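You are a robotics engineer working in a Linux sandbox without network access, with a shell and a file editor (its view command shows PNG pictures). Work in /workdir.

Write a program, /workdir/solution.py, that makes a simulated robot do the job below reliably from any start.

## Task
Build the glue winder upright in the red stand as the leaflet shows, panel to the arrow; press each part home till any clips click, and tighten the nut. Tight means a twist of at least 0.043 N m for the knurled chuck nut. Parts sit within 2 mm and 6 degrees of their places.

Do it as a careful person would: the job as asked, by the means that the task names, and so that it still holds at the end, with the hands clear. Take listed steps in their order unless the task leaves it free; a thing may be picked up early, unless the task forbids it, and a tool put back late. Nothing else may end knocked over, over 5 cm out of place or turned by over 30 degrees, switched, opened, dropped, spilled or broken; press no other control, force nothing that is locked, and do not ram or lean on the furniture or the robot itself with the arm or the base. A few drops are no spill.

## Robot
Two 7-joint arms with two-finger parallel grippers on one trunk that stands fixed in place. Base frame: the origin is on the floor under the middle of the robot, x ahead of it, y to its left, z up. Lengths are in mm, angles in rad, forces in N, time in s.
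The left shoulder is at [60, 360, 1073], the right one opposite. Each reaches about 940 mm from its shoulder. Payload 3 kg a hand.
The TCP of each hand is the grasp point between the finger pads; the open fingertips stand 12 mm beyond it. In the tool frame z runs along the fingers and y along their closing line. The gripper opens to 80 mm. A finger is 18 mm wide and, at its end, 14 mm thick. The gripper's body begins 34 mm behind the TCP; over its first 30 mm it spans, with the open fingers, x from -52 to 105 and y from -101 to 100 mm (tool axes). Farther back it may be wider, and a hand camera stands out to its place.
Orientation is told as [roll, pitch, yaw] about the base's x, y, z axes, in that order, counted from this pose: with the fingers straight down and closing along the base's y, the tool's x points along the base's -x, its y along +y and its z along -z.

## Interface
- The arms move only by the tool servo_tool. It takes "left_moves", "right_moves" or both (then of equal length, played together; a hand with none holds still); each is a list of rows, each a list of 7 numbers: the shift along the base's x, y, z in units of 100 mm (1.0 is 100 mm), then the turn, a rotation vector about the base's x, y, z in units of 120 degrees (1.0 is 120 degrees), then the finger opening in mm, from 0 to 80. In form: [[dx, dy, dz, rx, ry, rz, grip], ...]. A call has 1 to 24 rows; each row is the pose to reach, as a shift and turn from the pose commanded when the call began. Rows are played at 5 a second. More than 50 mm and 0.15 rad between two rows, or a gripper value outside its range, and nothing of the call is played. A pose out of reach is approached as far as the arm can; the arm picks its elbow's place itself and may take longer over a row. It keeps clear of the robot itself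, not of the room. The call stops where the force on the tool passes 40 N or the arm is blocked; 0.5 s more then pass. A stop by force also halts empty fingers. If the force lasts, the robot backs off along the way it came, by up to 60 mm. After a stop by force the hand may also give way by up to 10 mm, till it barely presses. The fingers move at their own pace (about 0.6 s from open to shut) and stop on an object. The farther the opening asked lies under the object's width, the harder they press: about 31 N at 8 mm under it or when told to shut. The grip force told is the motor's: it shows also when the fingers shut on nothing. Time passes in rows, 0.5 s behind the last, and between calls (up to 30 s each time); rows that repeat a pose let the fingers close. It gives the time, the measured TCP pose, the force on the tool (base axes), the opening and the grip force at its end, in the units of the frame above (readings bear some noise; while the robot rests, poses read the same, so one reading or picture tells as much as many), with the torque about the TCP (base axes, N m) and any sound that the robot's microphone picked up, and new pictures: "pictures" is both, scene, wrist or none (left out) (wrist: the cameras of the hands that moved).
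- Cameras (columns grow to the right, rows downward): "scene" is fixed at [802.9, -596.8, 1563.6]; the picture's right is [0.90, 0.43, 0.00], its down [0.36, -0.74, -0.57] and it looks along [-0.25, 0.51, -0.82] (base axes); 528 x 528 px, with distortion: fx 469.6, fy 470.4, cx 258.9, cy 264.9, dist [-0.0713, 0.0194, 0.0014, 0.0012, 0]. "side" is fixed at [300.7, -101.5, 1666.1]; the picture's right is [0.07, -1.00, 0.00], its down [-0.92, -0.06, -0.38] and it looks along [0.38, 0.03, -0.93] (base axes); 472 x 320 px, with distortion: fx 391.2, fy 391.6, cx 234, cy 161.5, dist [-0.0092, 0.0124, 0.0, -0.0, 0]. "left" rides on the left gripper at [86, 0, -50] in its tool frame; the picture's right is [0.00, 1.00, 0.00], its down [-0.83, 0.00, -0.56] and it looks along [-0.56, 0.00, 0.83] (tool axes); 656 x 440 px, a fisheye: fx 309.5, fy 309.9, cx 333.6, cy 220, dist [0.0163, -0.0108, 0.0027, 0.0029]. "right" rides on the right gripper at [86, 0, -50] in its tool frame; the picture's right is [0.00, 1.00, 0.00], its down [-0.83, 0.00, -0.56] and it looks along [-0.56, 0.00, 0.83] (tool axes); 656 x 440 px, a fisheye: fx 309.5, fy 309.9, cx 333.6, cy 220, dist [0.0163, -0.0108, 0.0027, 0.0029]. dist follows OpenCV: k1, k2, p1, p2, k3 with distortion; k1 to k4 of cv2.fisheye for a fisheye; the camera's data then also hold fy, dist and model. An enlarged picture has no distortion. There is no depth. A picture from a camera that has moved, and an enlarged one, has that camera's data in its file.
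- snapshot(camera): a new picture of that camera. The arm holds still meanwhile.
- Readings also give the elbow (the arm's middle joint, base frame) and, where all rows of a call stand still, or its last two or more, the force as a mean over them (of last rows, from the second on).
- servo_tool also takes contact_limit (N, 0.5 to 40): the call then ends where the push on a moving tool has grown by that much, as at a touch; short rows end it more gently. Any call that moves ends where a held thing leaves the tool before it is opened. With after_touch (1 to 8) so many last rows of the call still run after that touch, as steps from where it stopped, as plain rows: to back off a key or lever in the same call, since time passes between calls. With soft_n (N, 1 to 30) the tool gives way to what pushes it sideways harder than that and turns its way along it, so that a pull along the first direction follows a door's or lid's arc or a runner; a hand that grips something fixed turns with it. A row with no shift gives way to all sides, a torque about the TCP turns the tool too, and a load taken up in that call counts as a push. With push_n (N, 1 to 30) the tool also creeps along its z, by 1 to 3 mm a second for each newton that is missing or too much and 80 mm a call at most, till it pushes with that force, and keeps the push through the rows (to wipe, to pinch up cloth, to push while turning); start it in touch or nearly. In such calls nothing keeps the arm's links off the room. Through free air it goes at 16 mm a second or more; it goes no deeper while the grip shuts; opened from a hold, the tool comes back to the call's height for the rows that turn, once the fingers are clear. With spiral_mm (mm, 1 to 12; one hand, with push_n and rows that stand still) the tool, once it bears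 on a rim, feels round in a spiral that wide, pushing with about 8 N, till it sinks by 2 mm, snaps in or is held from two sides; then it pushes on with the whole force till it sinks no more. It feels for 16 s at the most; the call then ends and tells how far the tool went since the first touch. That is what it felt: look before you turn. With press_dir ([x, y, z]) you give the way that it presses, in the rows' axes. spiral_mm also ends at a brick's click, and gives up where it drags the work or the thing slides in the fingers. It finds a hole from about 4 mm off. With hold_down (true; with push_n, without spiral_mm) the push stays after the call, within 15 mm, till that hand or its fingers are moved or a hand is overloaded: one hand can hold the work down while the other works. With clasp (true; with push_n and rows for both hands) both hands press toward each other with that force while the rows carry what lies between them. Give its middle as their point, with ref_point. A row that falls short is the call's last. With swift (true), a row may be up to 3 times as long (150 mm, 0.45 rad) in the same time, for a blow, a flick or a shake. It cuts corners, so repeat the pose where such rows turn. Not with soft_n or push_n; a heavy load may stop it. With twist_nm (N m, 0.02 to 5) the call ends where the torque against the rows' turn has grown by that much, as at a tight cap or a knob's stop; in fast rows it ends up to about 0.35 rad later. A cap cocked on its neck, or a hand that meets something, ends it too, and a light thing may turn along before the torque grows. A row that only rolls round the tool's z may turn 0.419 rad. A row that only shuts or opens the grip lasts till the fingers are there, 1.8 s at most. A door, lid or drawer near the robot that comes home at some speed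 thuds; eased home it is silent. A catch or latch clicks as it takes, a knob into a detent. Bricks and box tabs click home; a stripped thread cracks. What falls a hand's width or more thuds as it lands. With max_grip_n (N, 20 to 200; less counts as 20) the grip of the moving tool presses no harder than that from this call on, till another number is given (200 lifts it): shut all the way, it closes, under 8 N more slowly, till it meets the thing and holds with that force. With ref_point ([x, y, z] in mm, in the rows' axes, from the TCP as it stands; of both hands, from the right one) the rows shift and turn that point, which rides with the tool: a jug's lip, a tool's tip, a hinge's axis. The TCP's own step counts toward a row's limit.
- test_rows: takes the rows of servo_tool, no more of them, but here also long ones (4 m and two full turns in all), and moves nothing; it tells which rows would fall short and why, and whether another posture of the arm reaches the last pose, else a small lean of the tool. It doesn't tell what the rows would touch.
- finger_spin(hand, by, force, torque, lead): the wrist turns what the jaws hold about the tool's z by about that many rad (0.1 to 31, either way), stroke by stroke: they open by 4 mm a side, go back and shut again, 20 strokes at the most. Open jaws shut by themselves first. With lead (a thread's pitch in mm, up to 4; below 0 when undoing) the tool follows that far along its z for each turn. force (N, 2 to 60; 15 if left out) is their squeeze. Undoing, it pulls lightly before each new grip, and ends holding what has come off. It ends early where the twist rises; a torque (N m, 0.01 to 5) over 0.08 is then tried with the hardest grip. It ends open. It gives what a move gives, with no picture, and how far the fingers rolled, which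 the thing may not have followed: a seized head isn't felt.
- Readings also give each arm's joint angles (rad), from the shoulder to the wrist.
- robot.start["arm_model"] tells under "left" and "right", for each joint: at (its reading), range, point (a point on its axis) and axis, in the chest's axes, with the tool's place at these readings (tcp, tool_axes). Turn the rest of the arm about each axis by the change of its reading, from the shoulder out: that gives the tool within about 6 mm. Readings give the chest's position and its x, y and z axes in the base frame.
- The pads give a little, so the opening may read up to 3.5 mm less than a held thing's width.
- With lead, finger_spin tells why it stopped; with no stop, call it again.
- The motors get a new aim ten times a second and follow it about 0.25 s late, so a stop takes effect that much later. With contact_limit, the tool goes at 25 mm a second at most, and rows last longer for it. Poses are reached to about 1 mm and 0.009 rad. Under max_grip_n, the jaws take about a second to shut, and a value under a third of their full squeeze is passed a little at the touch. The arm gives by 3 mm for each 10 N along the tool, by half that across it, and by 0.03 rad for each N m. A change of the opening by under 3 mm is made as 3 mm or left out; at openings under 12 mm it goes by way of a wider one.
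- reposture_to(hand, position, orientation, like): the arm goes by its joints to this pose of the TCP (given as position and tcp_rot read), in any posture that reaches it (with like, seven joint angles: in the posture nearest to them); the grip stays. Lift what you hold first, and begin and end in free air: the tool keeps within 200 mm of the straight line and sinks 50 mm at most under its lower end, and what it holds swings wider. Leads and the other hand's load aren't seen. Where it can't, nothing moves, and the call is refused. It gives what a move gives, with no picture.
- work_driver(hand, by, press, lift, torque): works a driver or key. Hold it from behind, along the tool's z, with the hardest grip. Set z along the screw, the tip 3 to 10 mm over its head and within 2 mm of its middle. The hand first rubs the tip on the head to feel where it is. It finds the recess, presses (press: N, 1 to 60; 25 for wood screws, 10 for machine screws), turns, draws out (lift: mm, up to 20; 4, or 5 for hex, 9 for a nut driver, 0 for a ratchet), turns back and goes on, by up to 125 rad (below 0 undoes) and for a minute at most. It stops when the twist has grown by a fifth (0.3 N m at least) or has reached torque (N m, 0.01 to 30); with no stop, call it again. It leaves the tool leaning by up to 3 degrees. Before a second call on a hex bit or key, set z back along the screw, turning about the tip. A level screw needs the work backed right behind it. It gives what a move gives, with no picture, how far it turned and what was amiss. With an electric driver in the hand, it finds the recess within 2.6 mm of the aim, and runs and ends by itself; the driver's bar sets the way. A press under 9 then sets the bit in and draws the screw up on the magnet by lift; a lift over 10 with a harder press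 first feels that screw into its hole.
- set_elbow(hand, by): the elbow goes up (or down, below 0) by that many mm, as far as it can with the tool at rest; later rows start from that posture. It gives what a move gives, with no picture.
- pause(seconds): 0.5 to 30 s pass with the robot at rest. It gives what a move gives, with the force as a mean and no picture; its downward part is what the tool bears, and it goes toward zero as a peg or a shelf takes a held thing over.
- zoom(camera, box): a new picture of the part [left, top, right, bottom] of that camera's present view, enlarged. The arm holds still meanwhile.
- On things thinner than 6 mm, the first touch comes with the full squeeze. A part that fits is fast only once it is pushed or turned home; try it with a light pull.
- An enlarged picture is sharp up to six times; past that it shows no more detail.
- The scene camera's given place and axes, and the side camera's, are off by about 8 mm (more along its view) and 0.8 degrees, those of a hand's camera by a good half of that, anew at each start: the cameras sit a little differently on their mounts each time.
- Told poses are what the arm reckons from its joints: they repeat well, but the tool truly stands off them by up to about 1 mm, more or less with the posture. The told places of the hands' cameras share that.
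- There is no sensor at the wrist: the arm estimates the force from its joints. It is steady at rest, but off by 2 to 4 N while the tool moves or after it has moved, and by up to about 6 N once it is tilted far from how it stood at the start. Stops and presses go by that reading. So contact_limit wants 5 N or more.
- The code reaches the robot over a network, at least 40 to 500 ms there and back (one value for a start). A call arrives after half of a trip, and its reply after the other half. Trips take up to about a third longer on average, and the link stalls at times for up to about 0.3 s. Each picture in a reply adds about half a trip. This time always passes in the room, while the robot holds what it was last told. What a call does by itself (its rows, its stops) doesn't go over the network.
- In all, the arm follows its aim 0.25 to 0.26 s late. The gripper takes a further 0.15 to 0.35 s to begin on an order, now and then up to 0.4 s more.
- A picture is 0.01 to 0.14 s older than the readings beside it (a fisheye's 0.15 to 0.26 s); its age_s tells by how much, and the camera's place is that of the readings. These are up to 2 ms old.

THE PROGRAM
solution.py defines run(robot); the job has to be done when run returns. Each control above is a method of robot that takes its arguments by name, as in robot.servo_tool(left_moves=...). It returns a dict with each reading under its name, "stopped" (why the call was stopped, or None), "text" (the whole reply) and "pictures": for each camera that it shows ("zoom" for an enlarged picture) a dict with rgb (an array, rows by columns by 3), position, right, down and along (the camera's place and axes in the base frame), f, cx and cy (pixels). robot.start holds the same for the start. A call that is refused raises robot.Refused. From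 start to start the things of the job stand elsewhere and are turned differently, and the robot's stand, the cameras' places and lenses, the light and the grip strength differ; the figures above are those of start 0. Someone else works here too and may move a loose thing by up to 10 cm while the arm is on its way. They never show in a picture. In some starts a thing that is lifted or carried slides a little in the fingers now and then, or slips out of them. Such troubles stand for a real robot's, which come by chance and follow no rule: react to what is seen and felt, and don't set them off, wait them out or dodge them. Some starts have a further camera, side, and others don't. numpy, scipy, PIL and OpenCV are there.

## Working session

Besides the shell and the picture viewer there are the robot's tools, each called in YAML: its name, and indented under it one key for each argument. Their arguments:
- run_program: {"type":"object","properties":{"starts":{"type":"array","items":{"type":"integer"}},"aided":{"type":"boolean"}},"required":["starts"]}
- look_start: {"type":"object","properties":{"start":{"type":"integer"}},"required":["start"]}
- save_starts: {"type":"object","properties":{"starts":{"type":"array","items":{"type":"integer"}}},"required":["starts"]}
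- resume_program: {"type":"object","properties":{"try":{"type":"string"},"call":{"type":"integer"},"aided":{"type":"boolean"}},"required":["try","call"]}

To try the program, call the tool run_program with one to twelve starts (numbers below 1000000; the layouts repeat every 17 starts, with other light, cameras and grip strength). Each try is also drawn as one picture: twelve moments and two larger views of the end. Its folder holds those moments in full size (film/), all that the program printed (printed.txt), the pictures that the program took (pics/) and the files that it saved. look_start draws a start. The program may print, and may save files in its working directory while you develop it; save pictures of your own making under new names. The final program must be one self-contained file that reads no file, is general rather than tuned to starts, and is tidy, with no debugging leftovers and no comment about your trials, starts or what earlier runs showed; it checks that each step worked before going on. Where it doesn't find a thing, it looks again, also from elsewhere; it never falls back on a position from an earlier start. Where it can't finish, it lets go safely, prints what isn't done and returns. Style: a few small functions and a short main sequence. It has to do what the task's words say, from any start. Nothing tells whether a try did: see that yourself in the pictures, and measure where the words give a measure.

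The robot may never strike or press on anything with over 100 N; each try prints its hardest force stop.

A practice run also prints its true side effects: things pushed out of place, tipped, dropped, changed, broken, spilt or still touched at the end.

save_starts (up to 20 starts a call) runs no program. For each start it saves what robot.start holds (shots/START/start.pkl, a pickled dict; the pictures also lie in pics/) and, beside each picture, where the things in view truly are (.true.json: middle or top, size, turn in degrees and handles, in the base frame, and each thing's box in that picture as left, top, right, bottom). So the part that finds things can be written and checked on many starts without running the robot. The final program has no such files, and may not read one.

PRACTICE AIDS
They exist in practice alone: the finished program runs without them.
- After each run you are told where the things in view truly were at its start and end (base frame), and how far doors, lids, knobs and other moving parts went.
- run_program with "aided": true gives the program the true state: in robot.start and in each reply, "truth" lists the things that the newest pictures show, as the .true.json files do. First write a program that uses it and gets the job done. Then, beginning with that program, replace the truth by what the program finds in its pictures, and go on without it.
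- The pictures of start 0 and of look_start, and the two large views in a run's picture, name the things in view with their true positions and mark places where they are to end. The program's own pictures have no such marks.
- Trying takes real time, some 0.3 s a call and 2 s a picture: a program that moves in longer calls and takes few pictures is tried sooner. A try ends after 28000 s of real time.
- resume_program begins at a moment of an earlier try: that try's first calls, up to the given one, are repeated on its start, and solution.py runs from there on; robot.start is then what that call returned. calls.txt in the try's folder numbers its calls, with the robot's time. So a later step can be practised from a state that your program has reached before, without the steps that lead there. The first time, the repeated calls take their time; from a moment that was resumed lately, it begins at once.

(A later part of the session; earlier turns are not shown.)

```bash
cd /workdir && ls -la . src dev && wc -l src/* && cat src/a_head.py src/b_shape.py
```

```text
.:
total 72
drwxr-xr-x  8 agent agent  4096 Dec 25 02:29 .
drwxr-xr-x 22 root  root   4096 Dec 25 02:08 ..
drwxr-xr-x  2 agent agent  4096 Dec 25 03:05 dev
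drwxr-xr-x  2 agent agent  4096 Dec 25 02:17 pics
drwxr-xr-x 23 agent agent  4096 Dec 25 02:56 runs
drwxr-xr-x 19 agent agent  4096 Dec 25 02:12 shots
-rw-r--r--  1 agent agent 35830 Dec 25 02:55 solution.py
drwxr-xr-x  2 agent agent  4096 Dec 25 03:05 src
drwxr-xr-x  3 agent agent  4096 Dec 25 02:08 start0
-rw-r--r--  1 agent agent   531 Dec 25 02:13 summ.py

dev:
total 102156
drwxr-xr-x 2 agent agent     4096 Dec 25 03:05 .
drwxr-xr-x 8 agent agent     4096 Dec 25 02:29 ..
-rw-r--r-- 1 agent agent 20662569 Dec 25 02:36 F.pkl
-rw-r--r-- 1 agent agent     2641 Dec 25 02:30 P0.pkl
-rw-r--r-- 1 agent agent     4348 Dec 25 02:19 base0.py
-rw-r--r-- 1 agent agent     8763 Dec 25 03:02 cal1.pkl
-rw-r--r-- 1 agent agent     1520 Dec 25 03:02 cal1.py
-rw-r--r-- 1 agent agent     8020 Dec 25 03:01 cal2.pkl
-rw-r--r-- 1 agent agent     3055 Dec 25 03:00 cal2.py
-rw-r--r-- 1 agent agent     1202 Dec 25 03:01 cal3.py
-rw-r--r-- 1 agent agent  2345847 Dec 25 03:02 col1.pkl
-rw-r--r-- 1 agent agent     2267 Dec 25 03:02 col1.py
-rw-r--r-- 1 agent agent     2010 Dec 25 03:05 det1.py
-rw-r--r-- 1 agent agent     1858 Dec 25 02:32 e1.py
-rw-r--r-- 1 agent agent     1912 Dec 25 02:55 e2.py
-rw-r--r-- 1 agent agent 81402503 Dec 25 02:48 fit3.pkl
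-rw-r--r-- 1 agent agent     6914 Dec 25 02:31 fitdims.py
-rw-r--r-- 1 agent agent     1858 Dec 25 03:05 harness.py
-rw-r--r-- 1 agent agent     2170 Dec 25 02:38 lay.py
-rw-r--r-- 1 agent agent    46549 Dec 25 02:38 layouts.pkl
-rw-r--r-- 1 agent agent      134 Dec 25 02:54 lib.py
-rwxr-xr-x 1 agent agent       87 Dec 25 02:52 mk.sh
-rw-r--r-- 1 agent agent      510 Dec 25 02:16 mont.py
-rw-r--r-- 1 agent agent     1040 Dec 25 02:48 rect.py
-rw-r--r-- 1 agent agent     4888 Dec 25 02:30 specs.py
-rw-r--r-- 1 agent agent     1026 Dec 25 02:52 stands.py
-rw-r--r-- 1 agent agent      766 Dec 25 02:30 tri.py
-rw-r--r-- 1 agent agent     1320 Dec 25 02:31 tri2.py
-rw-r--r-- 1 agent agent     1583 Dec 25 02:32 tri3.py
-rw-r--r-- 1 agent agent     2209 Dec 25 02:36 tri4.py
-rw-r--r-- 1 agent agent     1766 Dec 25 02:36 tri5.py
-rw-r--r-- 1 agent agent     1116 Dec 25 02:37 tri6.py
-rw-r--r-- 1 agent agent     2017 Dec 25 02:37 tri7.py

src:
total 60
drwxr-xr-x 2 agent agent  4096 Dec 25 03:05 .
drwxr-xr-x 8 agent agent  4096 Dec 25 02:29 ..
-rw-r--r-- 1 agent agent  1796 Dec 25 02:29 a_head.py
-rw-r--r-- 1 agent agent  7761 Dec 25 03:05 b_shape.py
-rw-r--r-- 1 agent agent  4877 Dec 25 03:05 c_models.py
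-rw-r--r-- 1 agent agent 10491 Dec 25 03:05 d_vision.py
-rw-r--r-- 1 agent agent  3738 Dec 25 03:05 d_wsearch.py
-rw-r--r-- 1 agent agent  6738 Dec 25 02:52 e_arm.py
-rw-r--r-- 1 agent agent  5960 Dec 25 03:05 f_room.py
   71 src/a_head.py
  151 src/b_shape.py
   84 src/c_models.py
  185 src/d_vision.py
   66 src/d_wsearch.py
  122 src/e_arm.py
  118 src/f_room.py
  797 total
"""Builds the glue winder in the red stand, part by part, as its leaflet shows.

Every part has a small 3D model. Its pose is found by fitting the model's edges to enlarged pictures of the
hand cameras. One hand carries a part, the other one looks on, and each step is checked before the next begins.
Lengths are in mm, forces in N, and poses are 4 x 4 matrices in the base frame.
"""
import itertools
from dataclasses import dataclass, field

import cv2
import numpy as np
from scipy.spatial.transform import Rotation

X, Y, Z = np.eye(3)


class Trouble(Exception):
    """A step did not work."""


# ---------------------------------------------------------------- poses

def pose(at=(0, 0, 0), rot=np.eye(3)):
    matrix = np.eye(4)
    matrix[:3, :3], matrix[:3, 3] = rot, at
    return matrix


def shift(x=0.0, y=0.0, z=0.0):
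    return pose((x, y, z))


def turn(axis, degrees):
    return pose(rot=Rotation.from_rotvec(np.radians(degrees) * np.asarray(axis, float)).as_matrix())


def nudge(step):
    """The pose for a shift and a rotation vector, six numbers in all."""
    return pose(step[:3], Rotation.from_rotvec(step[3:]).as_matrix())


def inverse(p):
    return pose(-p[:3, :3].T @ p[:3, 3], p[:3, :3].T)


def apply(p, points):
    return np.asarray(points, float) @ p[:3, :3].T + p[:3, 3]


def unit(v):
    v = np.asarray(v, float)
    return v / (np.linalg.norm(v, axis=-1, keepdims=True) + 1e-12)


def rotvec(a, b):
    """The rotation vector that turns pose a into pose b, in the base's axes."""
    return Rotation.from_matrix(b[:3, :3] @ a[:3, :3].T).as_rotvec()


def angle(a, b):
    return np.degrees(np.linalg.norm(rotvec(a, b)))


def distance(a, b):
    return np.linalg.norm(a[:3, 3] - b[:3, 3])


def heading(v):
    return np.degrees(np.arctan2(v[1], v[0]))


# ---------------------------------------------------------------- shapes

# The ranges of hue (degrees), saturation and brightness in which each colour may show.
COLOURS = {
    "red": ((-12, 12), (0.3, 1), (0.15, 1)), "copper": ((10, 32), (0.24, 1), (0.2, 1)),
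    "orange": ((17, 35), (0.33, 1), (0.12, 1)), "gold": ((38, 62), (0.26, 1), (0.12, 1)),
    "green": ((125, 180), (0.25, 1), (0.08, 1)), "blue": ((212, 232), (0.45, 1), (0.22, 1)),
    "black": ((-30, 330), (0, 0.5), (0, 0.33)), "white": ((-30, 330), (0, 0.15), (0.42, 1)),
    "steel": ((-30, 330), (0, 0.38), (0.3, 1)),
}


def outline(z, a, b=None, r=None):
    """28 points round a rounded rectangle a x b at height z, or round a circle of diameter a."""
    b, r = (a, a / 2) if b is None else (b, r)
    arc = np.radians(np.arange(4)[:, None] * 90 + np.linspace(0, 90, 7)).ravel()
    corner = np.repeat([[1, 1], [-1, 1], [-1, -1], [1, -1]], 7, axis=0) * (a / 2 - r, b / 2 - r)
    return np.c_[corner + r * np.c_[np.cos(arc), np.sin(arc)], np.full(28, float(z))]


def solid(*profile, at=np.eye(4)):
    """A skin over outlines, listed from the bottom's middle outward and up; a word sets the colour from there on."""
    rings, colours, colour = [], [], None
    for item in profile:
        if isinstance(item, str):
            colour = item
        else:
            rings.append(apply(at, outline(*item) if isinstance(item, tuple) else item))
            colours.append(colour)
    return np.array(rings), colours[1:]


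def patch(colour, corners, at):
    """A flat, printed mark with these corners (anticlockwise), just over the plane z = 0 of the pose."""
    ring = np.asarray(corners, float)[np.arange(28) * len(corners) // 28, :2]
    return solid(colour, np.c_[ring, np.zeros(28)], np.tile([*ring.mean(axis=0), 0], (28, 1)), at=at @ shift(z=0.05))


class Shape:
    """The triangles of some solids, with dots on their faces and points on all edges that may show in a picture."""

    def __init__(self, *solids, spacing=1.0, dots=300):
        triangles, self.colours, edges = [], [], []
        for rings, colours in solids:
            ahead = np.roll(rings, -1, axis=1)
            normals = unit(np.cross(ahead[1:] - rings[:-1], rings[1:] - ahead[:-1]))
            for i, colour in enumerate(colours):
                for corners in ((rings[i], ahead[i], ahead[i + 1]), (rings[i], ahead[i + 1], rings[i + 1])):
                    band = np.stack(corners, axis=1)
                    band = band[np.linalg.norm(np.cross(band[:, 1] - band[:, 0], band[:, 2] - band[:, 0]), axis=1) > 1e-6]
                    triangles.append(band)
                    self.colours += [colour] * len(band)
                real = np.flatnonzero(np.linalg.norm(normals[i], axis=1) > 0.5)
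                edges += [(rings[i, k], rings[i + 1, k], normals[i, j], normals[i, k], False)
                          for j, k in zip(np.roll(real, 1), real)]
            for i in range(len(rings)):
                below, above = max(i - 1, 0), min(i, len(colours) - 1)
                border = below == above or colours[below] != colours[above]
                edges += [(p, q, m, n, border) for p, q, m, n in zip(rings[i], ahead[i], normals[below], normals[above])]
        self.triangles, self.colours = np.concatenate(triangles), np.array(self.colours)
        self.low, self.high = self.triangles.min(axis=(0, 1)), self.triangles.max(axis=(0, 1))
        self.middle, self.radius = (self.low + self.high) / 2, np.linalg.norm(self.high - self.low) / 2
        self._sample([e for e in edges if np.linalg.norm(e[1] - e[0]) > 1e-3], spacing)
        self._sprinkle(dots)
        self.sketches = {}

    def _sprinkle(self, count):
        first, second, third = self.triangles.transpose(1, 0, 2)
        normals = np.cross(second - first, third - first)
        areas = np.cumsum(np.linalg.norm(normals, axis=1))
        face = np.searchsorted(areas, (np.arange(count) + 0.5) / count * areas[-1])
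        shares = np.random.default_rng(0).dirichlet([1, 1, 1], count)
        self.dots, self.normals = np.einsum("nk,nkj->nj", shares, self.triangles[face]), unit(normals[face])
        self.dot_colours = np.array([list(COLOURS).index(colour) for colour in self.colours[face]])

    def _sample(self, edges, spacing):
        start, end, first, second, border = map(np.array, zip(*edges))
        length = np.linalg.norm(end - start, axis=1)
        count = np.ceil(length / spacing).astype(int)
        edge = np.repeat(np.arange(len(count)), count)
        share = (np.arange(len(edge)) - np.repeat(np.cumsum(count) - count, count) + 0.5) / count[edge]
        self.points = start[edge] + share[:, None] * (end - start)[edge]
        self.tangents, self.lengths = unit(end - start)[edge], (length / count)[edge]
        self.sides = np.stack([first[edge], second[edge]])
        self.marked = (border | (np.sum(first * second, axis=1) < 0.8))[edge]

    def first_hits(self, eye, rays):
        """How far along each ray from the eye the shape is met, in ray lengths, and on which triangle."""
        corners = self.triangles - eye
        walls = np.cross(corners[:, [2, 0, 1]], corners[:, [1, 2, 0]])
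        volume = np.sum(walls[:, 0] * corners[:, 0], axis=1)
        facing = np.flatnonzero(volume > 1e-6)
        if not len(facing):
            return np.full(len(rays), np.inf), np.zeros(len(rays), int)
        shares = [rays @ (walls[facing, k] / volume[facing, None]).T for k in range(3)]
        nearness = np.where((shares[0] >= 0) & (shares[1] >= 0) & (shares[2] >= 0), sum(shares), 0)
        return 1 / np.maximum(nearness.max(axis=1), 1e-9), facing[nearness.argmax(axis=1)]

    def edges_from(self, eye):
        """The numbers of the edge points that show from the eye, and how much each counts."""
        facing = np.sum(self.sides * (eye - self.points), axis=2) > 0
        rim = facing[0] != facing[1]
        chosen = np.flatnonzero(rim | (self.marked & facing[0]))
        chosen = chosen[~self.hides(eye, self.points[chosen])]
        return chosen, self.lengths[chosen] * np.where(rim[chosen], 1, 0.5)

    def dots_from(self, eye):
        chosen = np.flatnonzero(np.sum(unit(eye - self.dots) * self.normals, axis=1) > 0.2)
        return chosen[~self.hides(eye, self.dots[chosen])]

    def sketch_from(self, eye):
        """Fewer edge points with their weights, and dots, as they show from about there; kept for the next time."""
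        away = np.linalg.norm(eye - self.middle)
        key = (*np.round(7 * (eye - self.middle) / away), np.round(np.log(away)))
        if key not in self.sketches:
            chosen, weights = self.edges_from(eye)
            shares = np.searchsorted(np.cumsum(weights), (np.arange(160) + 0.5) / 160 * weights.sum())
            kept, counts = np.unique(chosen[shares], return_counts=True)
            self.sketches[key] = kept, counts, self.dots_from(eye)
        return self.sketches[key]

    def hides(self, eye, points):
        rays = points - eye
        return (1 - self.first_hits(eye, rays)[0]) * np.linalg.norm(rays, axis=1) > 0.25




@dataclass(eq=False)
class Thing:
    """A shape at a pose."""
    shape: Shape
    pose: np.ndarray

    @property
    def middle(self):
        return apply(self.pose, self.shape.middle)

    @property
    def dots(self):
        return apply(self.pose, self.shape.dots)

    def hides(self, eye, points):
        back = inverse(self.pose)
        eye, points = apply(back, eye), apply(back, points)
        rays = unit(points - eye)
        near = np.linalg.norm(np.cross(rays, self.shape.middle - eye), axis=1) < self.shape.radius
        hidden = np.zeros(len(points), bool)
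        if near.any():
            hidden[near] = self.shape.hides(eye, points[near])
        return hidden
```

```bash
cd /workdir && cat src/c_models.py src/d_vision.py src/d_wsearch.py
```

```text
# ---------------------------------------------------------------- the kit and the gripper

def slab(z, wide, near, far):
    return outline(z, wide, far - near, 0) + (0, (near + far) / 2, 0)


def block(low, high, colour="steel"):
    size, foot = np.subtract(high, low), np.add(high, low)[:2] / 2
    return solid(colour, (0, 0), (0, *size[:2], 0), (size[2], *size[:2], 0), (size[2], 0), at=shift(*foot, low[2]))


def at_pins(*profile):
    return [solid(*profile, at=shift(x=x)) for x in (-10.6, 10.6)]


def housing_shape():
    tube, bore, front = (32, 26, 4), (28.8, 22.8, 2.5), shift(y=-13) @ turn(X, 90)
    ribs = [item for z in range(5, 21, 3) for item in ((z - 0.3, *tube), "black", (z + 0.3, *tube), "steel")]
    return Shape(solid("steel", (0, *bore), (0, *tube), *ribs, (90, *tube), (90, *bore), "black", (0, *bore)), dots=600)


STAND = Shape(
    solid("red", (0, 70, 70, 6.1), (12.45, 70, 70, 6.1), (13.25, 68.4, 68.4, 5.3), (13.25, 44.6, 38.6, 10.1),
          (19.25, 44.6, 38.6, 10.1), (19.25, 32.45, 26.45, 4), (13.3, 32.45, 26.45, 4), (13.3, 0)),
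    patch("white", [(-26, -22.1), (-19, -32.2), (-12, -22.1)], shift(z=13.25)), dots=900)

SHAPES = {
    "tail piece": Shape(solid(
        "black", (0, 0), (0, 32, 26, 4), (6.1, 32, 26, 4), (7.1, 30, 24, 3), (7.1, 28.4, 22.4, 2.7),
        (13.1, 28.4, 22.4, 2.7), (13.1, 25.9, 19.9, 1.5), (7.1, 25.9, 19.9, 1.5), (7.1, 0))),
    "contact board": Shape(solid(
        "blue", (0, 0), (0, 24.95, 19.15, 0.6), (2.3, 24.95, 19.15, 0.6), (2.3, 8.8), "steel", (3, 5.3), (3.2, 0))),
    "cell sleeve": Shape(
        solid("white", (0, 17), (0, 25, 18.75, 0.5), (27.1, 25, 18.75, 0.5), (27.1, 17), (0, 17)),
        *at_pins("white", (27.1, 2.45), (40.4, 2.45), (41.8, 1), (41.8, 0))),
    "cell": Shape(solid(
        "green", (0, 0), (0, 16.45), (27.75, 16.45), "red", (32.3, 16.45), (32.3, 6), "steel", (33.8, 6), (33.8, 0))),
    "control board": Shape(
        solid("green", (0, 0), (0, 26.6, 19.4, 0.7), (2.45, 26.6, 19.4, 0.7), (2.45, 8, 8, 0),
              "black", (2.75, 8, 8, 0), (2.75, 0)),
        *at_pins("green", (2.45, 3), (0, 3))),
    "motor mount": Shape(
        solid("orange", (0, 0), (0, 26.4, 19.25, 1.15), (13.9, 26.4, 19.25, 1.15), (13.9, 16, 12.5, 1),
              (5, 16, 12.5, 1), (5, 0)),
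        *at_pins("orange", (13.9, 3.05), (0, 3.05))),
    "motor": Shape(solid(
        "black", (0, 0), (0, 15.45, 12.05, 3.5), (2.5, 15.45, 12.05, 3.5), "steel", (20.35, 15.45, 12.05, 3.5),
        (20.85, 14.45, 11.05, 3), (20.85, 4), "gold", (22.85, 4), (22.85, 0))),
    "gearbox": Shape(solid(
        "gold", (0, 0), (0, 18.4, 14.9, 2.7), (18.35, 18.4, 14.9, 2.7), (18.35, 3),
        "steel", (42.3, 3), (43.4, 1.6), (43.4, 0))),
    "bearing": Shape(solid(
        "steel", (0, 4.8), (0, 12.7), (5.2, 12.7), (5.2, 10.05), "blue", (5.2, 6.55), "steel", (5.2, 4.8), (0, 4.8))),
    "housing": housing_shape(),
    "nose piece": Shape(solid(
        "black", (0, 4.4), (0, 28.3, 22.25, 3), (5.85, 28.3, 22.25, 3), (5.85, 32, 26, 4), (9.9, 32, 26, 4),
        (10.9, 30, 24, 3), (10.9, 10.3), "steel", (10.9, 4.4), "black", (0, 4.4))),
    "chuck body": Shape(solid(
        "gold", (0, 5), (0, 12.65), (10, 12.65), (10, 9.1), (18.7, 9.1), (18.7, 5.5), (0, 5))),
    "collet": Shape(solid(
        "steel", (0, 0), (0, 4.9), (9.45, 4.9), "copper", (9.45, 6.3), (13.15, 6.3), (13.15, 3.85), (11, 2.2), (11, 0))),
    "rod": Shape(solid("steel", (0, 0), (0, 1.86), (89.7, 1.86), (94.2, 1.45), (94.2, 0))),
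    "nut": Shape(solid("blue", (0, 9), (0, 15.95), (15.6, 15.95), (15.6, 5.6), (14.6, 3), (0, 9))),
}

FINGER = Shape(
    solid("black", slab(-4.9, 0, 5, 5), slab(-4.9, 17.1, 0, 9.45), slab(10.45, 17.1, 0, 9.45), slab(12.5, 10.65, 0, 9.45),
          slab(12.5, 0, 5, 5)),
    solid("white", slab(-4.9, 17.1, 9.45, 14.4), slab(10.45, 17.1, 9.45, 14.2), slab(12.5, 10.65, 9.45, 14.2),
          slab(12.5, 0, 12, 12)),
    solid("white", slab(-37.2, 19.7, 17.8, 28.4), slab(-22.05, 21, 17.4, 25.1), slab(-4.9, 17.1, 8.15, 15.65)),
    solid("white", slab(-37.2, 19.7, 11.5, 17.8), slab(-23.2, 21, 11.5, 17.4), slab(-22.05, 20.3, 12.7, 17.4),
          slab(-22.05, 0, 15, 15)), spacing=0.7)
PAD = np.array([[-8.7, 0, -4.7], [-8.7, 0, 10.3], [-5.8, 0, 12.55], [5.8, 0, 12.55], [8.7, 0, 10.3], [8.7, 0, -4.7]])
HAND = np.array([[(-22, -102, -100), (22, 102, -34)], [(-53, -17, -78), (-20, 17, -41)], [(64, -16, -80), (106, 16, -42)],
                 [(20, -9, -115), (80, 9, -62)], [(-46, -46, -150), (46, 46, -95)]], float)
PALM = Shape(*[block(*box) for box in HAND[:2]], spacing=50)

HOLDER = solid("steel", (0, 13), (24, 13), (24, 3))
ROD_IN_HOLDER = Shape(HOLDER, solid("steel", (24, 1.86), (94.2, 1.86), (94.2, 0)))
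LEAFLET = Shape(solid("white", (-2, 0), (-2, 420, 326, 0), (0, 420, 326, 0), (0, 0), at=turn(X, 54) @ shift(y=163)),
                spacing=8, dots=1500)


# ---------------------------------------------------------------- seeing

SLANTS = 8


def colour_maps(rgb):
    """For each colour, how well each pixel agrees with it, from 0 to 1."""
    hue, saturation, brightness = cv2.split(cv2.cvtColor(np.clip(rgb / 255, 0, 1), cv2.COLOR_RGB2HSV))
    channels = ((hue + 30) % 360 - 30, 8), (saturation, 0.12), (brightness, 0.08)
    return [np.prod([np.clip(1 + np.minimum(values - low, high - values) / soft, 0, 1)
                     for (values, soft), (low, high) in zip(channels, ranges)], axis=0) for ranges in COLOURS.values()]


def edge_maps(image):
    """For each slant, how clearly an edge of that slant passes by each pixel, from 0 to 1."""
    right, down = cv2.Sobel(image, -1, 1, 0) / 8, cv2.Sobel(image, -1, 0, 1) / 8
    slants = np.arange(SLANTS, dtype=np.float32) * np.pi / SLANTS
    slopes = np.array([np.linalg.norm(right * np.cos(a) + down * np.sin(a), axis=2) for a in slants])
    edges = np.maximum(slopes - 1.5 * np.roll(slopes, SLANTS // 2, axis=0) - 0.004, 0) / (slopes + 0.03)
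    return [cv2.GaussianBlur(each, (0, 0), 0.8) for each in edges]


class View:
    """An enlarged picture, the camera's pose on what carries it, and the things that may stand in its way."""

    def __init__(self, picture, carrier, mount, screens=()):
        self.focal, self.centre = picture["f"], np.array([picture["cx"], picture["cy"]])
        self.carrier, self.mount, self.screens = carrier, Thing(None, mount), list(screens)
        self.image = cv2.GaussianBlur(np.log(picture["rgb"].astype(np.float32) + 25), (0, 0), 1.0)
        self.maps = {}

    @property
    def camera(self):
        return self.carrier @ self.mount.pose

    @property
    def eye(self):
        return self.camera[:3, 3]

    def pixels(self, points):
        local = apply(inverse(self.camera), points)
        return local[..., :2] / np.maximum(local[..., 2:], 1) * self.focal + self.centre

    def point_at(self, pixel, height):
        ray = self.camera[:3, :3] @ np.r_[(pixel - self.centre) / self.focal, 1]
        return self.eye + ray * (height - self.eye[2]) / min(ray[2], -0.05)

    def scale(self, point):
        """Pixels per mm at this point."""
        return self.focal / max((point - self.eye) @ self.camera[:3, 2], 1)

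    def shows(self, points, thing=None):
        """Which of these points (of the thing) lie in the picture with nothing in their way."""
        pixels = self.pixels(points)
        shown = np.all((pixels > 4) & (pixels < np.array(self.image.shape[1::-1]) - 5), axis=1)
        for screen in self.screens:
            if thing is None or screen.shape is not thing.shape:
                shown[shown] = ~screen.hides(self.eye, points[shown])
        return shown

    def edges(self, thing):
        """The numbers of the thing's edge points that show, and how much each counts."""
        chosen, weights = thing.shape.edges_from(apply(inverse(thing.pose), self.eye))
        shown = self.shows(apply(thing.pose, thing.shape.points[chosen]), thing)
        return chosen[shown], weights[shown]

    def trace(self, thing, chosen):
        """These edge points in the room and in the picture, and the way across each edge in the picture."""
        points = apply(thing.pose, thing.shape.points[chosen])
        pixels = self.pixels(points)
        along = self.pixels(points + 0.01 * thing.shape.tangents[chosen] @ thing.pose[:3, :3].T) - pixels
        return points, pixels, unit(along[:, ::-1] * (1, -1))

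    def nearest_edges(self, pixels, across, width):
        """How many pixels across from each place the picture has its best edge, and how sure that is (0 to 1)."""
        steps = np.arange(-int(3 * width) - 3, int(3 * width) + 4)
        lines = pixels[:, None] + steps[None, :, None] * across[:, None]
        beside = across[:, None, ::-1] * (2, -2)
        profile = sum(cv2.remap(self.image, (lines + k * beside).astype(np.float32), None, cv2.INTER_LINEAR,
                                borderMode=cv2.BORDER_REPLICATE) for k in (-1, 0, 1)) / 3
        slope = np.linalg.norm(profile[:, 2:] - profile[:, :-2], axis=2)
        before, here, after = slope[:, :-2], slope[:, 1:-1], slope[:, 2:]
        offsets = steps[2:-2] + np.clip((before - after) / np.minimum(2 * (before - 2 * here + after), -1e-9), -0.5, 0.5)
        peaks = (here >= before) & (here > after) & (here > 0.02)
        sure = peaks * here / (here + 0.08) * np.exp(-(offsets / width) ** 2 / 2)
        return offsets[np.arange(len(pixels)), sure.argmax(axis=1)], sure.max(axis=1)

    def evidence(self, grain):
        """The edge and colour maps of the picture, shrunk by about this many pixels to one, and the exact factor."""
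        shrink = min(1.0, 1.5 ** -np.round(np.log(grain) / np.log(1.5)))
        if shrink not in self.maps:
            small = cv2.resize(self.image, None, fx=shrink, fy=shrink, interpolation=cv2.INTER_AREA)
            self.maps[shrink] = (np.array(edge_maps(small) + colour_maps(np.exp(small) - 25)) * 255).astype(np.uint8)
        return self.maps[shrink], shrink

    def colour_dots(self, thing, chosen):
        """The pixels, maps and weights of those of these dots that show; each colour counts about the same."""
        points = apply(thing.pose, thing.shape.dots[chosen])
        shown = self.shows(points, thing)
        colours = thing.shape.dot_colours[chosen][shown]
        weights = 1 / (np.bincount(colours, minlength=1)[colours] + 3)
        return self.pixels(points[shown]), SLANTS + colours, weights / max(weights.sum(), 1e-9)

    def colour_share(self, thing):
        """How well the picture has the thing's colours where they belong, from 0 to 1."""
        pixels, layers, weights = self.colour_dots(thing, thing.shape.dots_from(apply(inverse(thing.pose), self.eye)))
        if not len(pixels):
            return 0.0
        rgb = np.exp(self.image[tuple(np.round(pixels[:, ::-1]).astype(int).T)]) - 25
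        return np.array(colour_maps(rgb[None]))[layers - SLANTS, 0, np.arange(len(rgb))] @ weights

    def match(self, thing, reach, grain=0.35):
        """How well the thing fits the picture at best when shifted by up to reach (mm), and that shift in pixels."""
        chosen, counts, dots = thing.shape.sketch_from(apply(inverse(thing.pose), self.eye))
        points, pixels, across = self.trace(thing, chosen)
        shown = self.shows(points, thing)
        if shown.sum() < 6:
            return 0.0, np.zeros(2)
        slants = np.round(np.arctan2(across[:, 1], across[:, 0]) / np.pi * SLANTS).astype(int) % SLANTS
        dot_pixels, dot_layers, dot_weights = self.colour_dots(thing, dots)
        scale = self.scale(thing.middle)
        maps, shrink = self.evidence(grain * scale)
        span = int(reach * scale * shrink) + 1
        cells = np.round((np.r_[pixels[shown], dot_pixels] + 0.5) * shrink - 0.5).astype(int)[:, ::-1]
        low, high = cells.min(axis=0) - span, cells.max(axis=0) + span + 1
        piece = np.pad(maps[:, max(low[0], 0):high[0], max(low[1], 0):high[1]],
                       [(0, 0), *np.maximum(np.c_[-low, high - maps.shape[1:]], 0)])
        windows = np.lib.stride_tricks.sliding_window_view(piece, (2 * span + 1, 2 * span + 1), axis=(1, 2))
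        windows = windows[(np.r_[slants[shown], dot_layers], *(cells - low - span).T)]
        edges = np.einsum("n,nij->ij", (counts[shown] / counts[shown].sum()).astype(np.float32), windows[:shown.sum()])
        colours = np.einsum("n,nij->ij", dot_weights.astype(np.float32), windows[shown.sum():])
        scores = edges / 255 * (0.3 + 0.7 * colours / 255)
        best = np.unravel_index(scores.argmax(), scores.shape)
        return scores[best], (np.array(best[::-1]) - span) / shrink


def slack(frame, shifts, degrees):
    """How far a pose may be off, along and about the axes of a frame."""
    return frame, np.r_[np.broadcast_to(shifts, 3), np.radians(np.broadcast_to(degrees, 3))]


def levers(frame, points, ways):
    """How far points move along these ways for each shift and turn of the frame."""
    return np.c_[ways @ frame[:3, :3], np.cross(points - frame[:3, 3], ways) @ frame[:3, :3]]


def fit(sights, loose, reaches=(), widths=(0.5, 0.4, 0.3, 0.2, 0.15, 0.1, 0.1)):
    """Moves the loose things and camera mounts till the edges of each (view, thing) lie on those of the picture.

    First each thing is matched as a whole within the reaches, then edge by edge within the widths.
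    Gives for each sight the share of its edges that was found, or nan where it hardly shows."""
    columns = {item: slice(6 * i, 6 * i + 6) for i, item in enumerate(loose)}
    stiffness = np.concatenate([spread for _, spread in loose.values()]) ** -2.0
    moved = np.zeros(len(stiffness))
    for round_, width in enumerate((*reaches, *widths), -len(reaches)):
        if round_ in (-len(reaches), 0, 4):
            edges = [view.edges(thing) for view, thing in sights]
        normal, pull, shares = np.diag(stiffness), -stiffness * moved, np.full(len(sights), np.nan)
        for i, ((view, thing), (chosen, weights)) in enumerate(zip(sights, edges)):
            if len(chosen) < 6:
                continue
            points, pixels, across = view.trace(thing, chosen)
            scale = view.scale(points.mean(axis=0))
            if round_ < 0:
                score, offset = view.match(thing, width, max(0.35, width / 25))
                reach, offsets, sure = 1.5 * scale, across @ offset, np.full(len(chosen), score ** 2)
            else:
                reach = max(width * scale, 0.7)
                offsets, sure = view.nearest_edges(pixels, across, reach)
            ways = np.c_[across, -np.sum(across * (pixels - view.centre), axis=1) / view.focal] @ view.camera[:3, :3].T
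            slopes = np.zeros((len(chosen), len(moved)))
            if thing in loose:
                slopes[:, columns[thing]] = levers(loose[thing][0], points, ways)
            if view.mount in loose:
                slopes[:, columns[view.mount]] = -levers(view.carrier @ loose[view.mount][0], points, ways)
            weighted = slopes.T * sure * weights * (scale / (2 * reach)) ** 2
            normal, pull = normal + weighted @ slopes, pull + weighted @ offsets / scale
            shares[i] = sure @ weights / weights.sum()
        step = np.linalg.solve(normal, pull)
        moved += step
        for item, (frame, _) in loose.items():
            item.pose = frame @ nudge(step[columns[item]]) @ inverse(frame) @ item.pose
    return shares


# ---------------------------------------------------------------- finding things

UPRIGHT, UPSIDE_DOWN, ON_FRONT, ON_BACK, ON_SIDE = np.eye(4), turn(X, 180), turn(X, 90), turn(X, -90), turn(Y, 90)


def resting(shape, rest, yaw, at):
    """The shape with its weight over the point and its lowest spot at that height."""
    dots = apply(turn(Z, yaw) @ rest, shape.dots)
    return Thing(shape, shift(*(at - np.r_[dots[:, :2].mean(axis=0), dots[:, 2].min()])) @ turn(Z, yaw) @ rest)


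def likely_places(view, shape, colour, height, count):
    """Points at this height where the picture has the colour and edges that run in more than one direction."""
    size = np.clip(np.linalg.norm(shape.dots.std(axis=0)) / 2, 3, 14)
    scale = view.scale(view.point_at(np.array(view.image.shape[1::-1]) / 2, height))
    maps, shrink = view.evidence(0.7 * scale)
    blurred = np.array([cv2.GaussianBlur(np.float32(each) / 255, (0, 0), size * scale * shrink)
                        for each in (*maps[:SLANTS], maps[SLANTS + list(COLOURS).index(colour)])])
    heat = np.minimum(blurred[:SLANTS // 2], blurred[SLANTS // 2:SLANTS]).mean(axis=0) * np.minimum(blurred[-1] * 8, 1)
    peaks = np.argwhere((heat == cv2.dilate(heat, np.ones((9, 9)))) & (heat > 0.012))
    places = [view.point_at((peak[::-1] + 0.5) / shrink, height) for peak in peaks[np.argsort(-heat[tuple(peaks.T)])]]
    return [place for place in places if view.shows(place[None])[0]][:count]


def best_at(view, shape, rests, yaws, foot):
    """The best match of the shape, in any of these rests and yaws, near a point of what it stands on."""
    size = np.linalg.norm(shape.dots.std(axis=0))
    best = 0.0, None
    for rest in rests:
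        middle = view.point_at(view.pixels(foot), foot[2] + resting(shape, rest, 0, 0 * Z).dots[:, 2].mean())
        for yaw in yaws(rest):
            thing = resting(shape, rest, yaw, np.r_[middle[:2], foot[2]])
            score, offset = view.match(thing, 3 + size, np.clip(size / 20, 0.5, 1.5))
            if score > best[0]:
                thing.pose[:3, 3] += view.point_at(view.pixels(thing.middle) + offset, thing.middle[2]) - thing.middle
                best = score, thing
    return best


def confirm(thing, views, play=(3, 3, 8), lean=6):
    """Fits the thing to all views that show it, the first one first, and tells how well it shows in them."""
    def loose():
        return {thing: slack(pose(thing.middle), play, (lean, lean, 6))}

    fit([(views[0], thing)], loose(), widths=(1.2, 0.8, 0.6, 0.4))
    views = [view for view in views if view.shows(thing.dots[::5], thing).mean() > 0.7]
    if not views:
        return 0.0
    cameras = {view.mount: slack(view.mount.pose, 0.5, 0.05) for view in views}
    shares = fit([(view, thing) for view in views], {**loose(), **cameras}, (np.max(play), 2))
    for mount, (was, _) in cameras.items():
        mount.pose = was
    return np.mean(np.nan_to_num(shares) * [view.colour_share(thing) for view in views])


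def search(views, shape, colour, rests, yaws, height, allowed=lambda point: True):
    """The likeliest poses of the shape in these views, each with its score, the best first."""
    matches = [(*best_at(view, shape, rests, yaws, place), view) for view in views
               for place in [place for place in likely_places(view, shape, colour, height, 12) if allowed(place)][:5]]
    found = []
    for score, thing, view in sorted(matches, key=lambda match: -match[0])[:8]:
        if score > 0.15 and not any(good > 0.42 and distance(thing.pose, other.pose) < 12 for good, other in found):
            found.append((confirm(thing, [view] + [other for other in views if other is not view]), thing))
    return sorted(found, key=lambda pair: -pair[0])
```

```bash
cd /workdir && cat src/e_arm.py src/f_room.py
```

```text
# ---------------------------------------------------------------- the arms

DOWNWARD = pose(rot=np.diag([-1.0, 1.0, -1.0]))


def swing_and_roll(tool):
    """A tool's orientation as a roll about the vertical, then a swing (a rotation vector) away from straight down."""
    swing = unit(np.cross(-Z, tool[:3, 2])) * np.arccos(np.clip(-tool[2, 2], -1, 1))
    return np.r_[swing, heading(Rotation.from_rotvec(-swing).apply(-tool[:3, 0]))]


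def path(start, goal, height=None, whole_turns=0, speed=45.0):
    """Poses a row apart, eased at both ends: straight, or up to a height, across and down."""
    first, last = np.r_[start[:3, 3], swing_and_roll(start)], np.r_[goal[:3, 3], swing_and_roll(goal)]
    last[6] = first[6] + (last[6] - first[6] + 180) % 360 - 180 + 360 * whole_turns
    corners = np.array([first, first, last, last])
    if height is not None:
        corners[1:3, 2] = np.maximum(corners[1:3, 2], height)
    legs = np.diff(corners, axis=0)
    turns = np.hypot(np.linalg.norm(legs[:, 3:6], axis=1), np.radians(legs[:, 6]))
    times = np.r_[0, np.cumsum(np.maximum(np.linalg.norm(legs[:, :3], axis=1) / speed, turns / 0.125) + 1e-6)]
    count = int(np.ceil(times[-1] + (1.0 if times[-1] > 0.4 else 0)))
    steps = np.minimum(np.minimum(np.arange(count) + 1, count - np.arange(count)) / 2, 1)
    rows = np.array([np.interp(np.cumsum(steps) / steps.sum() * times[-1], times, column) for column in corners.T]).T
    return [nudge(row[:6]) @ turn(Z, row[6]) @ DOWNWARD for row in rows]


class Chain:
    """The joints of one arm."""

    def __init__(self, start, side):
        model, chest = start["arm_model"][side], pose(start["chest position"], np.transpose(start["chest axes"]))
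        self.zero, (self.low, self.high) = np.array(model["at"]), np.transpose(model["range"])
        self.points, self.axes = apply(chest, model["point"]), unit(model["axis"]) @ chest[:3, :3].T
        self.tool = chest @ pose(model["tcp"], np.transpose(model["tool_axes"]))

    def forward(self, joints):
        """The tool's pose, and a point and the axis of each joint."""
        link, points, axes = np.eye(4), [], []
        turns = Rotation.from_rotvec(self.axes * (joints - self.zero)[:, None]).as_matrix()
        for point, axis, rot in zip(self.points, self.axes, turns):
            points.append(apply(link, point))
            axes.append(link[:3, :3] @ axis)
            link = link @ pose(point - rot @ point, rot)
        return link @ self.tool, np.array(points), np.array(axes)

    def solve(self, goal, joints, tries=12):
        """Joint angles near these that reach the goal with some room to spare, or None."""
        for _ in range(tries):
            tool, points, axes = self.forward(joints)
            error = np.r_[(goal[:3, 3] - tool[:3, 3]) / 300, rotvec(tool, goal)]
            if np.abs(error).max() < 0.004:
                return joints
            slopes = np.r_[np.cross(axes, tool[:3, 3] - points).T / 300, axes.T]
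            ease = np.clip(np.minimum(joints - self.low, self.high - joints) / 0.5, 0.2, 1) ** 2
            step = ease * (slopes.T @ np.linalg.solve(slopes * ease @ slopes.T + 1e-3 * np.eye(6), error))
            joints = np.clip(joints + step * min(1, 0.5 / np.abs(step).max()), self.low + JOINT_ROOM, self.high - JOINT_ROOM)
        return None

    def balls(self, joints):
        """Middles and radii of balls that cover the arm from the shoulder to the flange."""
        tool, points, axes = self.forward(joints)
        shoulder, elbow, wrist = points[[0, 3, 4]]
        middles = [*np.linspace(shoulder, elbow, 3), *np.linspace(elbow, wrist, 5)[1:4], wrist + 60 * axes[5],
                   wrist - 60 * axes[5], apply(tool, (0, 0, -215)), apply(tool, (0, 0, -150))]
        return np.array(middles), np.array([90, 90, 90, 75, 75, 80, 62, 62, 62, 58])


JOINT_ROOM = np.array([0.1, 0.1, 0.1, 0.5, 0.1, 0.1, 0.12]) * np.array([1, 1, 1, 0.2, 1, 1, 1])


class Arm:
    """One arm with its gripper and its hand camera."""

    def __init__(self, robot, side):
        self.robot, self.side, self.chain = robot, side, Chain(robot.start, side)
        self.lens = robot.start["pictures"][side]
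        self.read(robot.start)
        self.grip, self.load = 80.0, None
        axes = np.transpose([self.lens[key] for key in ("right", "down", "along")])
        self.mount = inverse(self.tool) @ pose(self.lens["position"], Rotation.from_matrix(axes).as_matrix())
        self.home = pose(self.chain.points[0] + (300, 90 * np.sign(self.chain.points[0, 1]), -20)) @ DOWNWARD

    def read(self, reply):
        at, rot, self.width, force, joints = (reply[f"{self.side}_{key}"] for key in (
            "position", "tcp_rot", "gripper_width", "contact_force", "joint angles"))
        self.tool = pose(at, Rotation.from_euler("xyz", rot).as_matrix()) @ DOWNWARD
        self.force, self.joints, self.reply = np.array(force), np.array(joints), reply

    def play(self, poses, grip=None, rest=0, **options):
        """Goes through the poses, one a row, and rests for some rows. Gives the reason if it was stopped."""
        self.grip = self.grip if grip is None else float(np.clip(grip, 0, 80))
        poses, start = [*poses, *poses[-1:] * rest], self.tool
        while poses:
            count = len(poses) if len(poses) <= 22 else 18
            rows = [[*((p[:3, 3] - start[:3, 3]) / 100).tolist(), *(rotvec(start, p) / np.radians(120)).tolist(), self.grip]
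                    for p in poses[:count]]
            self.read(self.robot.servo_tool(**{f"{self.side}_moves": rows}, **options))
            if self.reply["stopped"]:
                return self.reply["stopped"]
            start, poses = poses[count - 1], poses[count:]
        return None

    def set_grip(self, opening, **options):
        return self.play([self.tool], opening, rest=1, **options)

    def fingers(self):
        return [Thing(FINGER, self.tool @ turn(Z, side) @ shift(y=self.width / 2)) for side in (0, 180)]

    def zoom(self, point, radius):
        """An enlarged picture of a ball round a point."""
        x, y, z = apply(inverse(self.tool @ self.mount), point)
        slant, lens = np.arctan2(np.hypot(x, y), z), self.lens
        slant *= 1 + sum(k * slant ** (2 * i + 2) for i, k in enumerate(lens["dist"]))
        middle = np.array([lens["cx"], lens["cy"]]) + lens["f"] * slant * unit([x, y])
        size = np.array(lens["rgb"].shape[1::-1])
        half = np.clip(lens["f"] * np.arctan(radius / np.linalg.norm([x, y, z])), 30, size.min() / 2 - 1)
        middle = np.clip(middle, half, size - half - 1)
        box = np.round(np.r_[middle - half, middle + half]).astype(int).tolist()
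        return self.robot.zoom(camera=self.side, box=box)["pictures"]["zoom"]


# ---------------------------------------------------------------- moving about

def hand_boxes(opening, load=None):
    """Boxes round the fingers, the hand and what it holds, in the tool's axes."""
    finger = np.array([[(-8.8, 0, -5), (8.8, 14, 12.6)], [(-10.5, 7, -36), (10.5, 27, -5)]]) + (0, opening / 2, 0)
    boxes = [finger, np.sort(finger * (1, -1, 1), axis=1), HAND + np.array([-4, 4])[:, None]]
    if load is not None:
        boxes.append([[load.dots.min(axis=0), load.dots.max(axis=0)]])
    return np.concatenate(boxes)


def gap(boxes, tool, points):
    """The least gap between boxes on the tool and these points."""
    local = apply(inverse(tool), points)
    local = local[np.abs(local).max(axis=1) < 190]
    return np.maximum(boxes[:, :1] - local, local - boxes[:, 1:]).max(axis=2).min(initial=100)


def lowest(boxes, tool):
    return tool[2, 3] + np.minimum(boxes[:, 0] * tool[2, :3], boxes[:, 1] * tool[2, :3]).sum(axis=1).min()


class Room:
    """The two arms and what is known of their surroundings."""

    def __init__(self, robot):
        self.arms = [Arm(robot, side) for side in ("left", "right")]
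        self.things, self.table = {}, TABLE_GUESS

    def other(self, arm):
        return self.arms[arm is self.arms[0]]

    def dots(self, without=()):
        return np.concatenate([np.zeros((0, 3))] + [t.dots for name, t in self.things.items() if name not in without])

    def links_clear(self, arm, joints, tool, dots, neighbour=True):
        """Whether the arm's links keep off the table, the things and the other arm."""
        middles, radii = arm.chain.balls(joints)
        low = middles[:, 2] - radii < dots[:, 2].max(initial=self.table) + 15
        if np.any(middles[:, 2] - radii < self.table + 20):
            return False
        if np.any(np.linalg.norm(middles[low, None] - dots[::3], axis=2) < radii[low, None] + 12):
            return False
        if not neighbour:
            return True
        other = self.other(arm)
        theirs, their_radii = other.chain.balls(other.joints)
        hand = np.array([(0, -55, -65), (0, 55, -65), (70, 0, -70), (0, 0, -20)])
        middles, theirs = np.r_[middles, apply(tool, hand)], np.r_[theirs, apply(other.tool, hand)]
        radii, their_radii = np.r_[radii, [58] * 4], np.r_[their_radii, [58] * 4]
        return np.all(np.linalg.norm(middles[:, None] - theirs, axis=2) > radii[:, None] + their_radii + 25)

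    def follow(self, arm, poses, joints, dots, neighbour=True):
        """The joint angles at the end of these poses, or None if the arm can't get there that way."""
        for tool in poses:
            joints = arm.chain.solve(tool, joints)
            if joints is None or not self.links_clear(arm, joints, tool, dots, neighbour):
                return None
        return joints

    def route(self, arm, start, joints, goal, boxes, dots, neighbour=True):
        """The lowest clear way from start to goal, and the joint angles at its end; or None."""
        def room_at(tool):
            return min(gap(boxes, tool, dots), lowest(boxes, tool) - self.table - 6)

        wanted = min(15, room_at(start) - 1, room_at(goal) - 1)
        roll = (swing_and_roll(goal)[3] - swing_and_roll(start)[3] + 180) % 360 - 180
        top = max(start[2, 3], goal[2, 3])
        for whole_turns in (0, -int(np.sign(roll))):
            if abs(joints[6] + np.radians(roll + 360 * whole_turns) - (arm.chain.low[6] + arm.chain.high[6]) / 2) > 4.2:
                continue
            for height in (None, top, top + 40, top + 90, top + 160):
                if all(room_at(tool) >= wanted for tool in path(start, goal, height, whole_turns, speed=12)):
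                    poses = path(start, goal, height, whole_turns)
                    end = self.follow(arm, poses, joints, dots, neighbour)
                    if end is not None:
                        return poses, end
                    if height is not None:
                        break
        return None

    def try_move(self, arm, goal, grip=None, rest=2):
        """Moves the arm to the goal if there is a clear way, and tells whether there was one."""
        boxes = hand_boxes(max(arm.width, arm.grip if grip is None else grip), arm.load)
        way = self.route(arm, arm.tool, arm.joints, goal, boxes, self.dots())
        if way is not None and arm.play(way[0], grip, rest):
            raise Trouble(f"the {arm.side} arm was stopped on its way: {arm.reply['stopped']}")
        return way is not None

    def move(self, arm, goal, grip=None, rest=2):
        """Moves the arm to the goal, if need be with the other arm out of the way and by way of home."""
        if self.try_move(arm, goal, grip, rest):
            return
        self.park(self.other(arm))
        if not (self.try_move(arm, goal, grip, rest) or self.park(arm) and self.try_move(arm, goal, grip, rest)):
            raise Trouble(f"the {arm.side} arm finds no clear way")

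    def park(self, arm):
        return distance(arm.tool, arm.home) < 20 or self.try_move(arm, arm.home, rest=0)

    def look(self, arm, point, radius, screens=()):
        hands = [thing for each in self.arms for thing in (*each.fingers(), Thing(PALM, each.tool))]
        return View(arm.zoom(point, radius), arm.tool, arm.mount, [*hands, *screens])

    def go_to_see(self, arm, point, stations):
        """Brings the arm's camera to the first (azimuth, elevation, distance) from the point that it can reach."""
        boxes, dots = hand_boxes(80), self.dots()
        for azimuth, elevation, away in stations:
            tool = pose(point) @ turn(Z, azimuth) @ turn(Y, -max(35 - elevation, 0)) @ DOWNWARD
            tool[:3, 3] += apply(turn(Z, azimuth) @ turn(Y, elevation), -away * X) - tool[:3, :3] @ arm.mount[:3, 3]
            if gap(boxes, tool, dots) > 20 and lowest(boxes, tool) > self.table + 40 and self.try_move(arm, tool, 80):
                return True
        return False


TABLE_GUESS = 740.0
```

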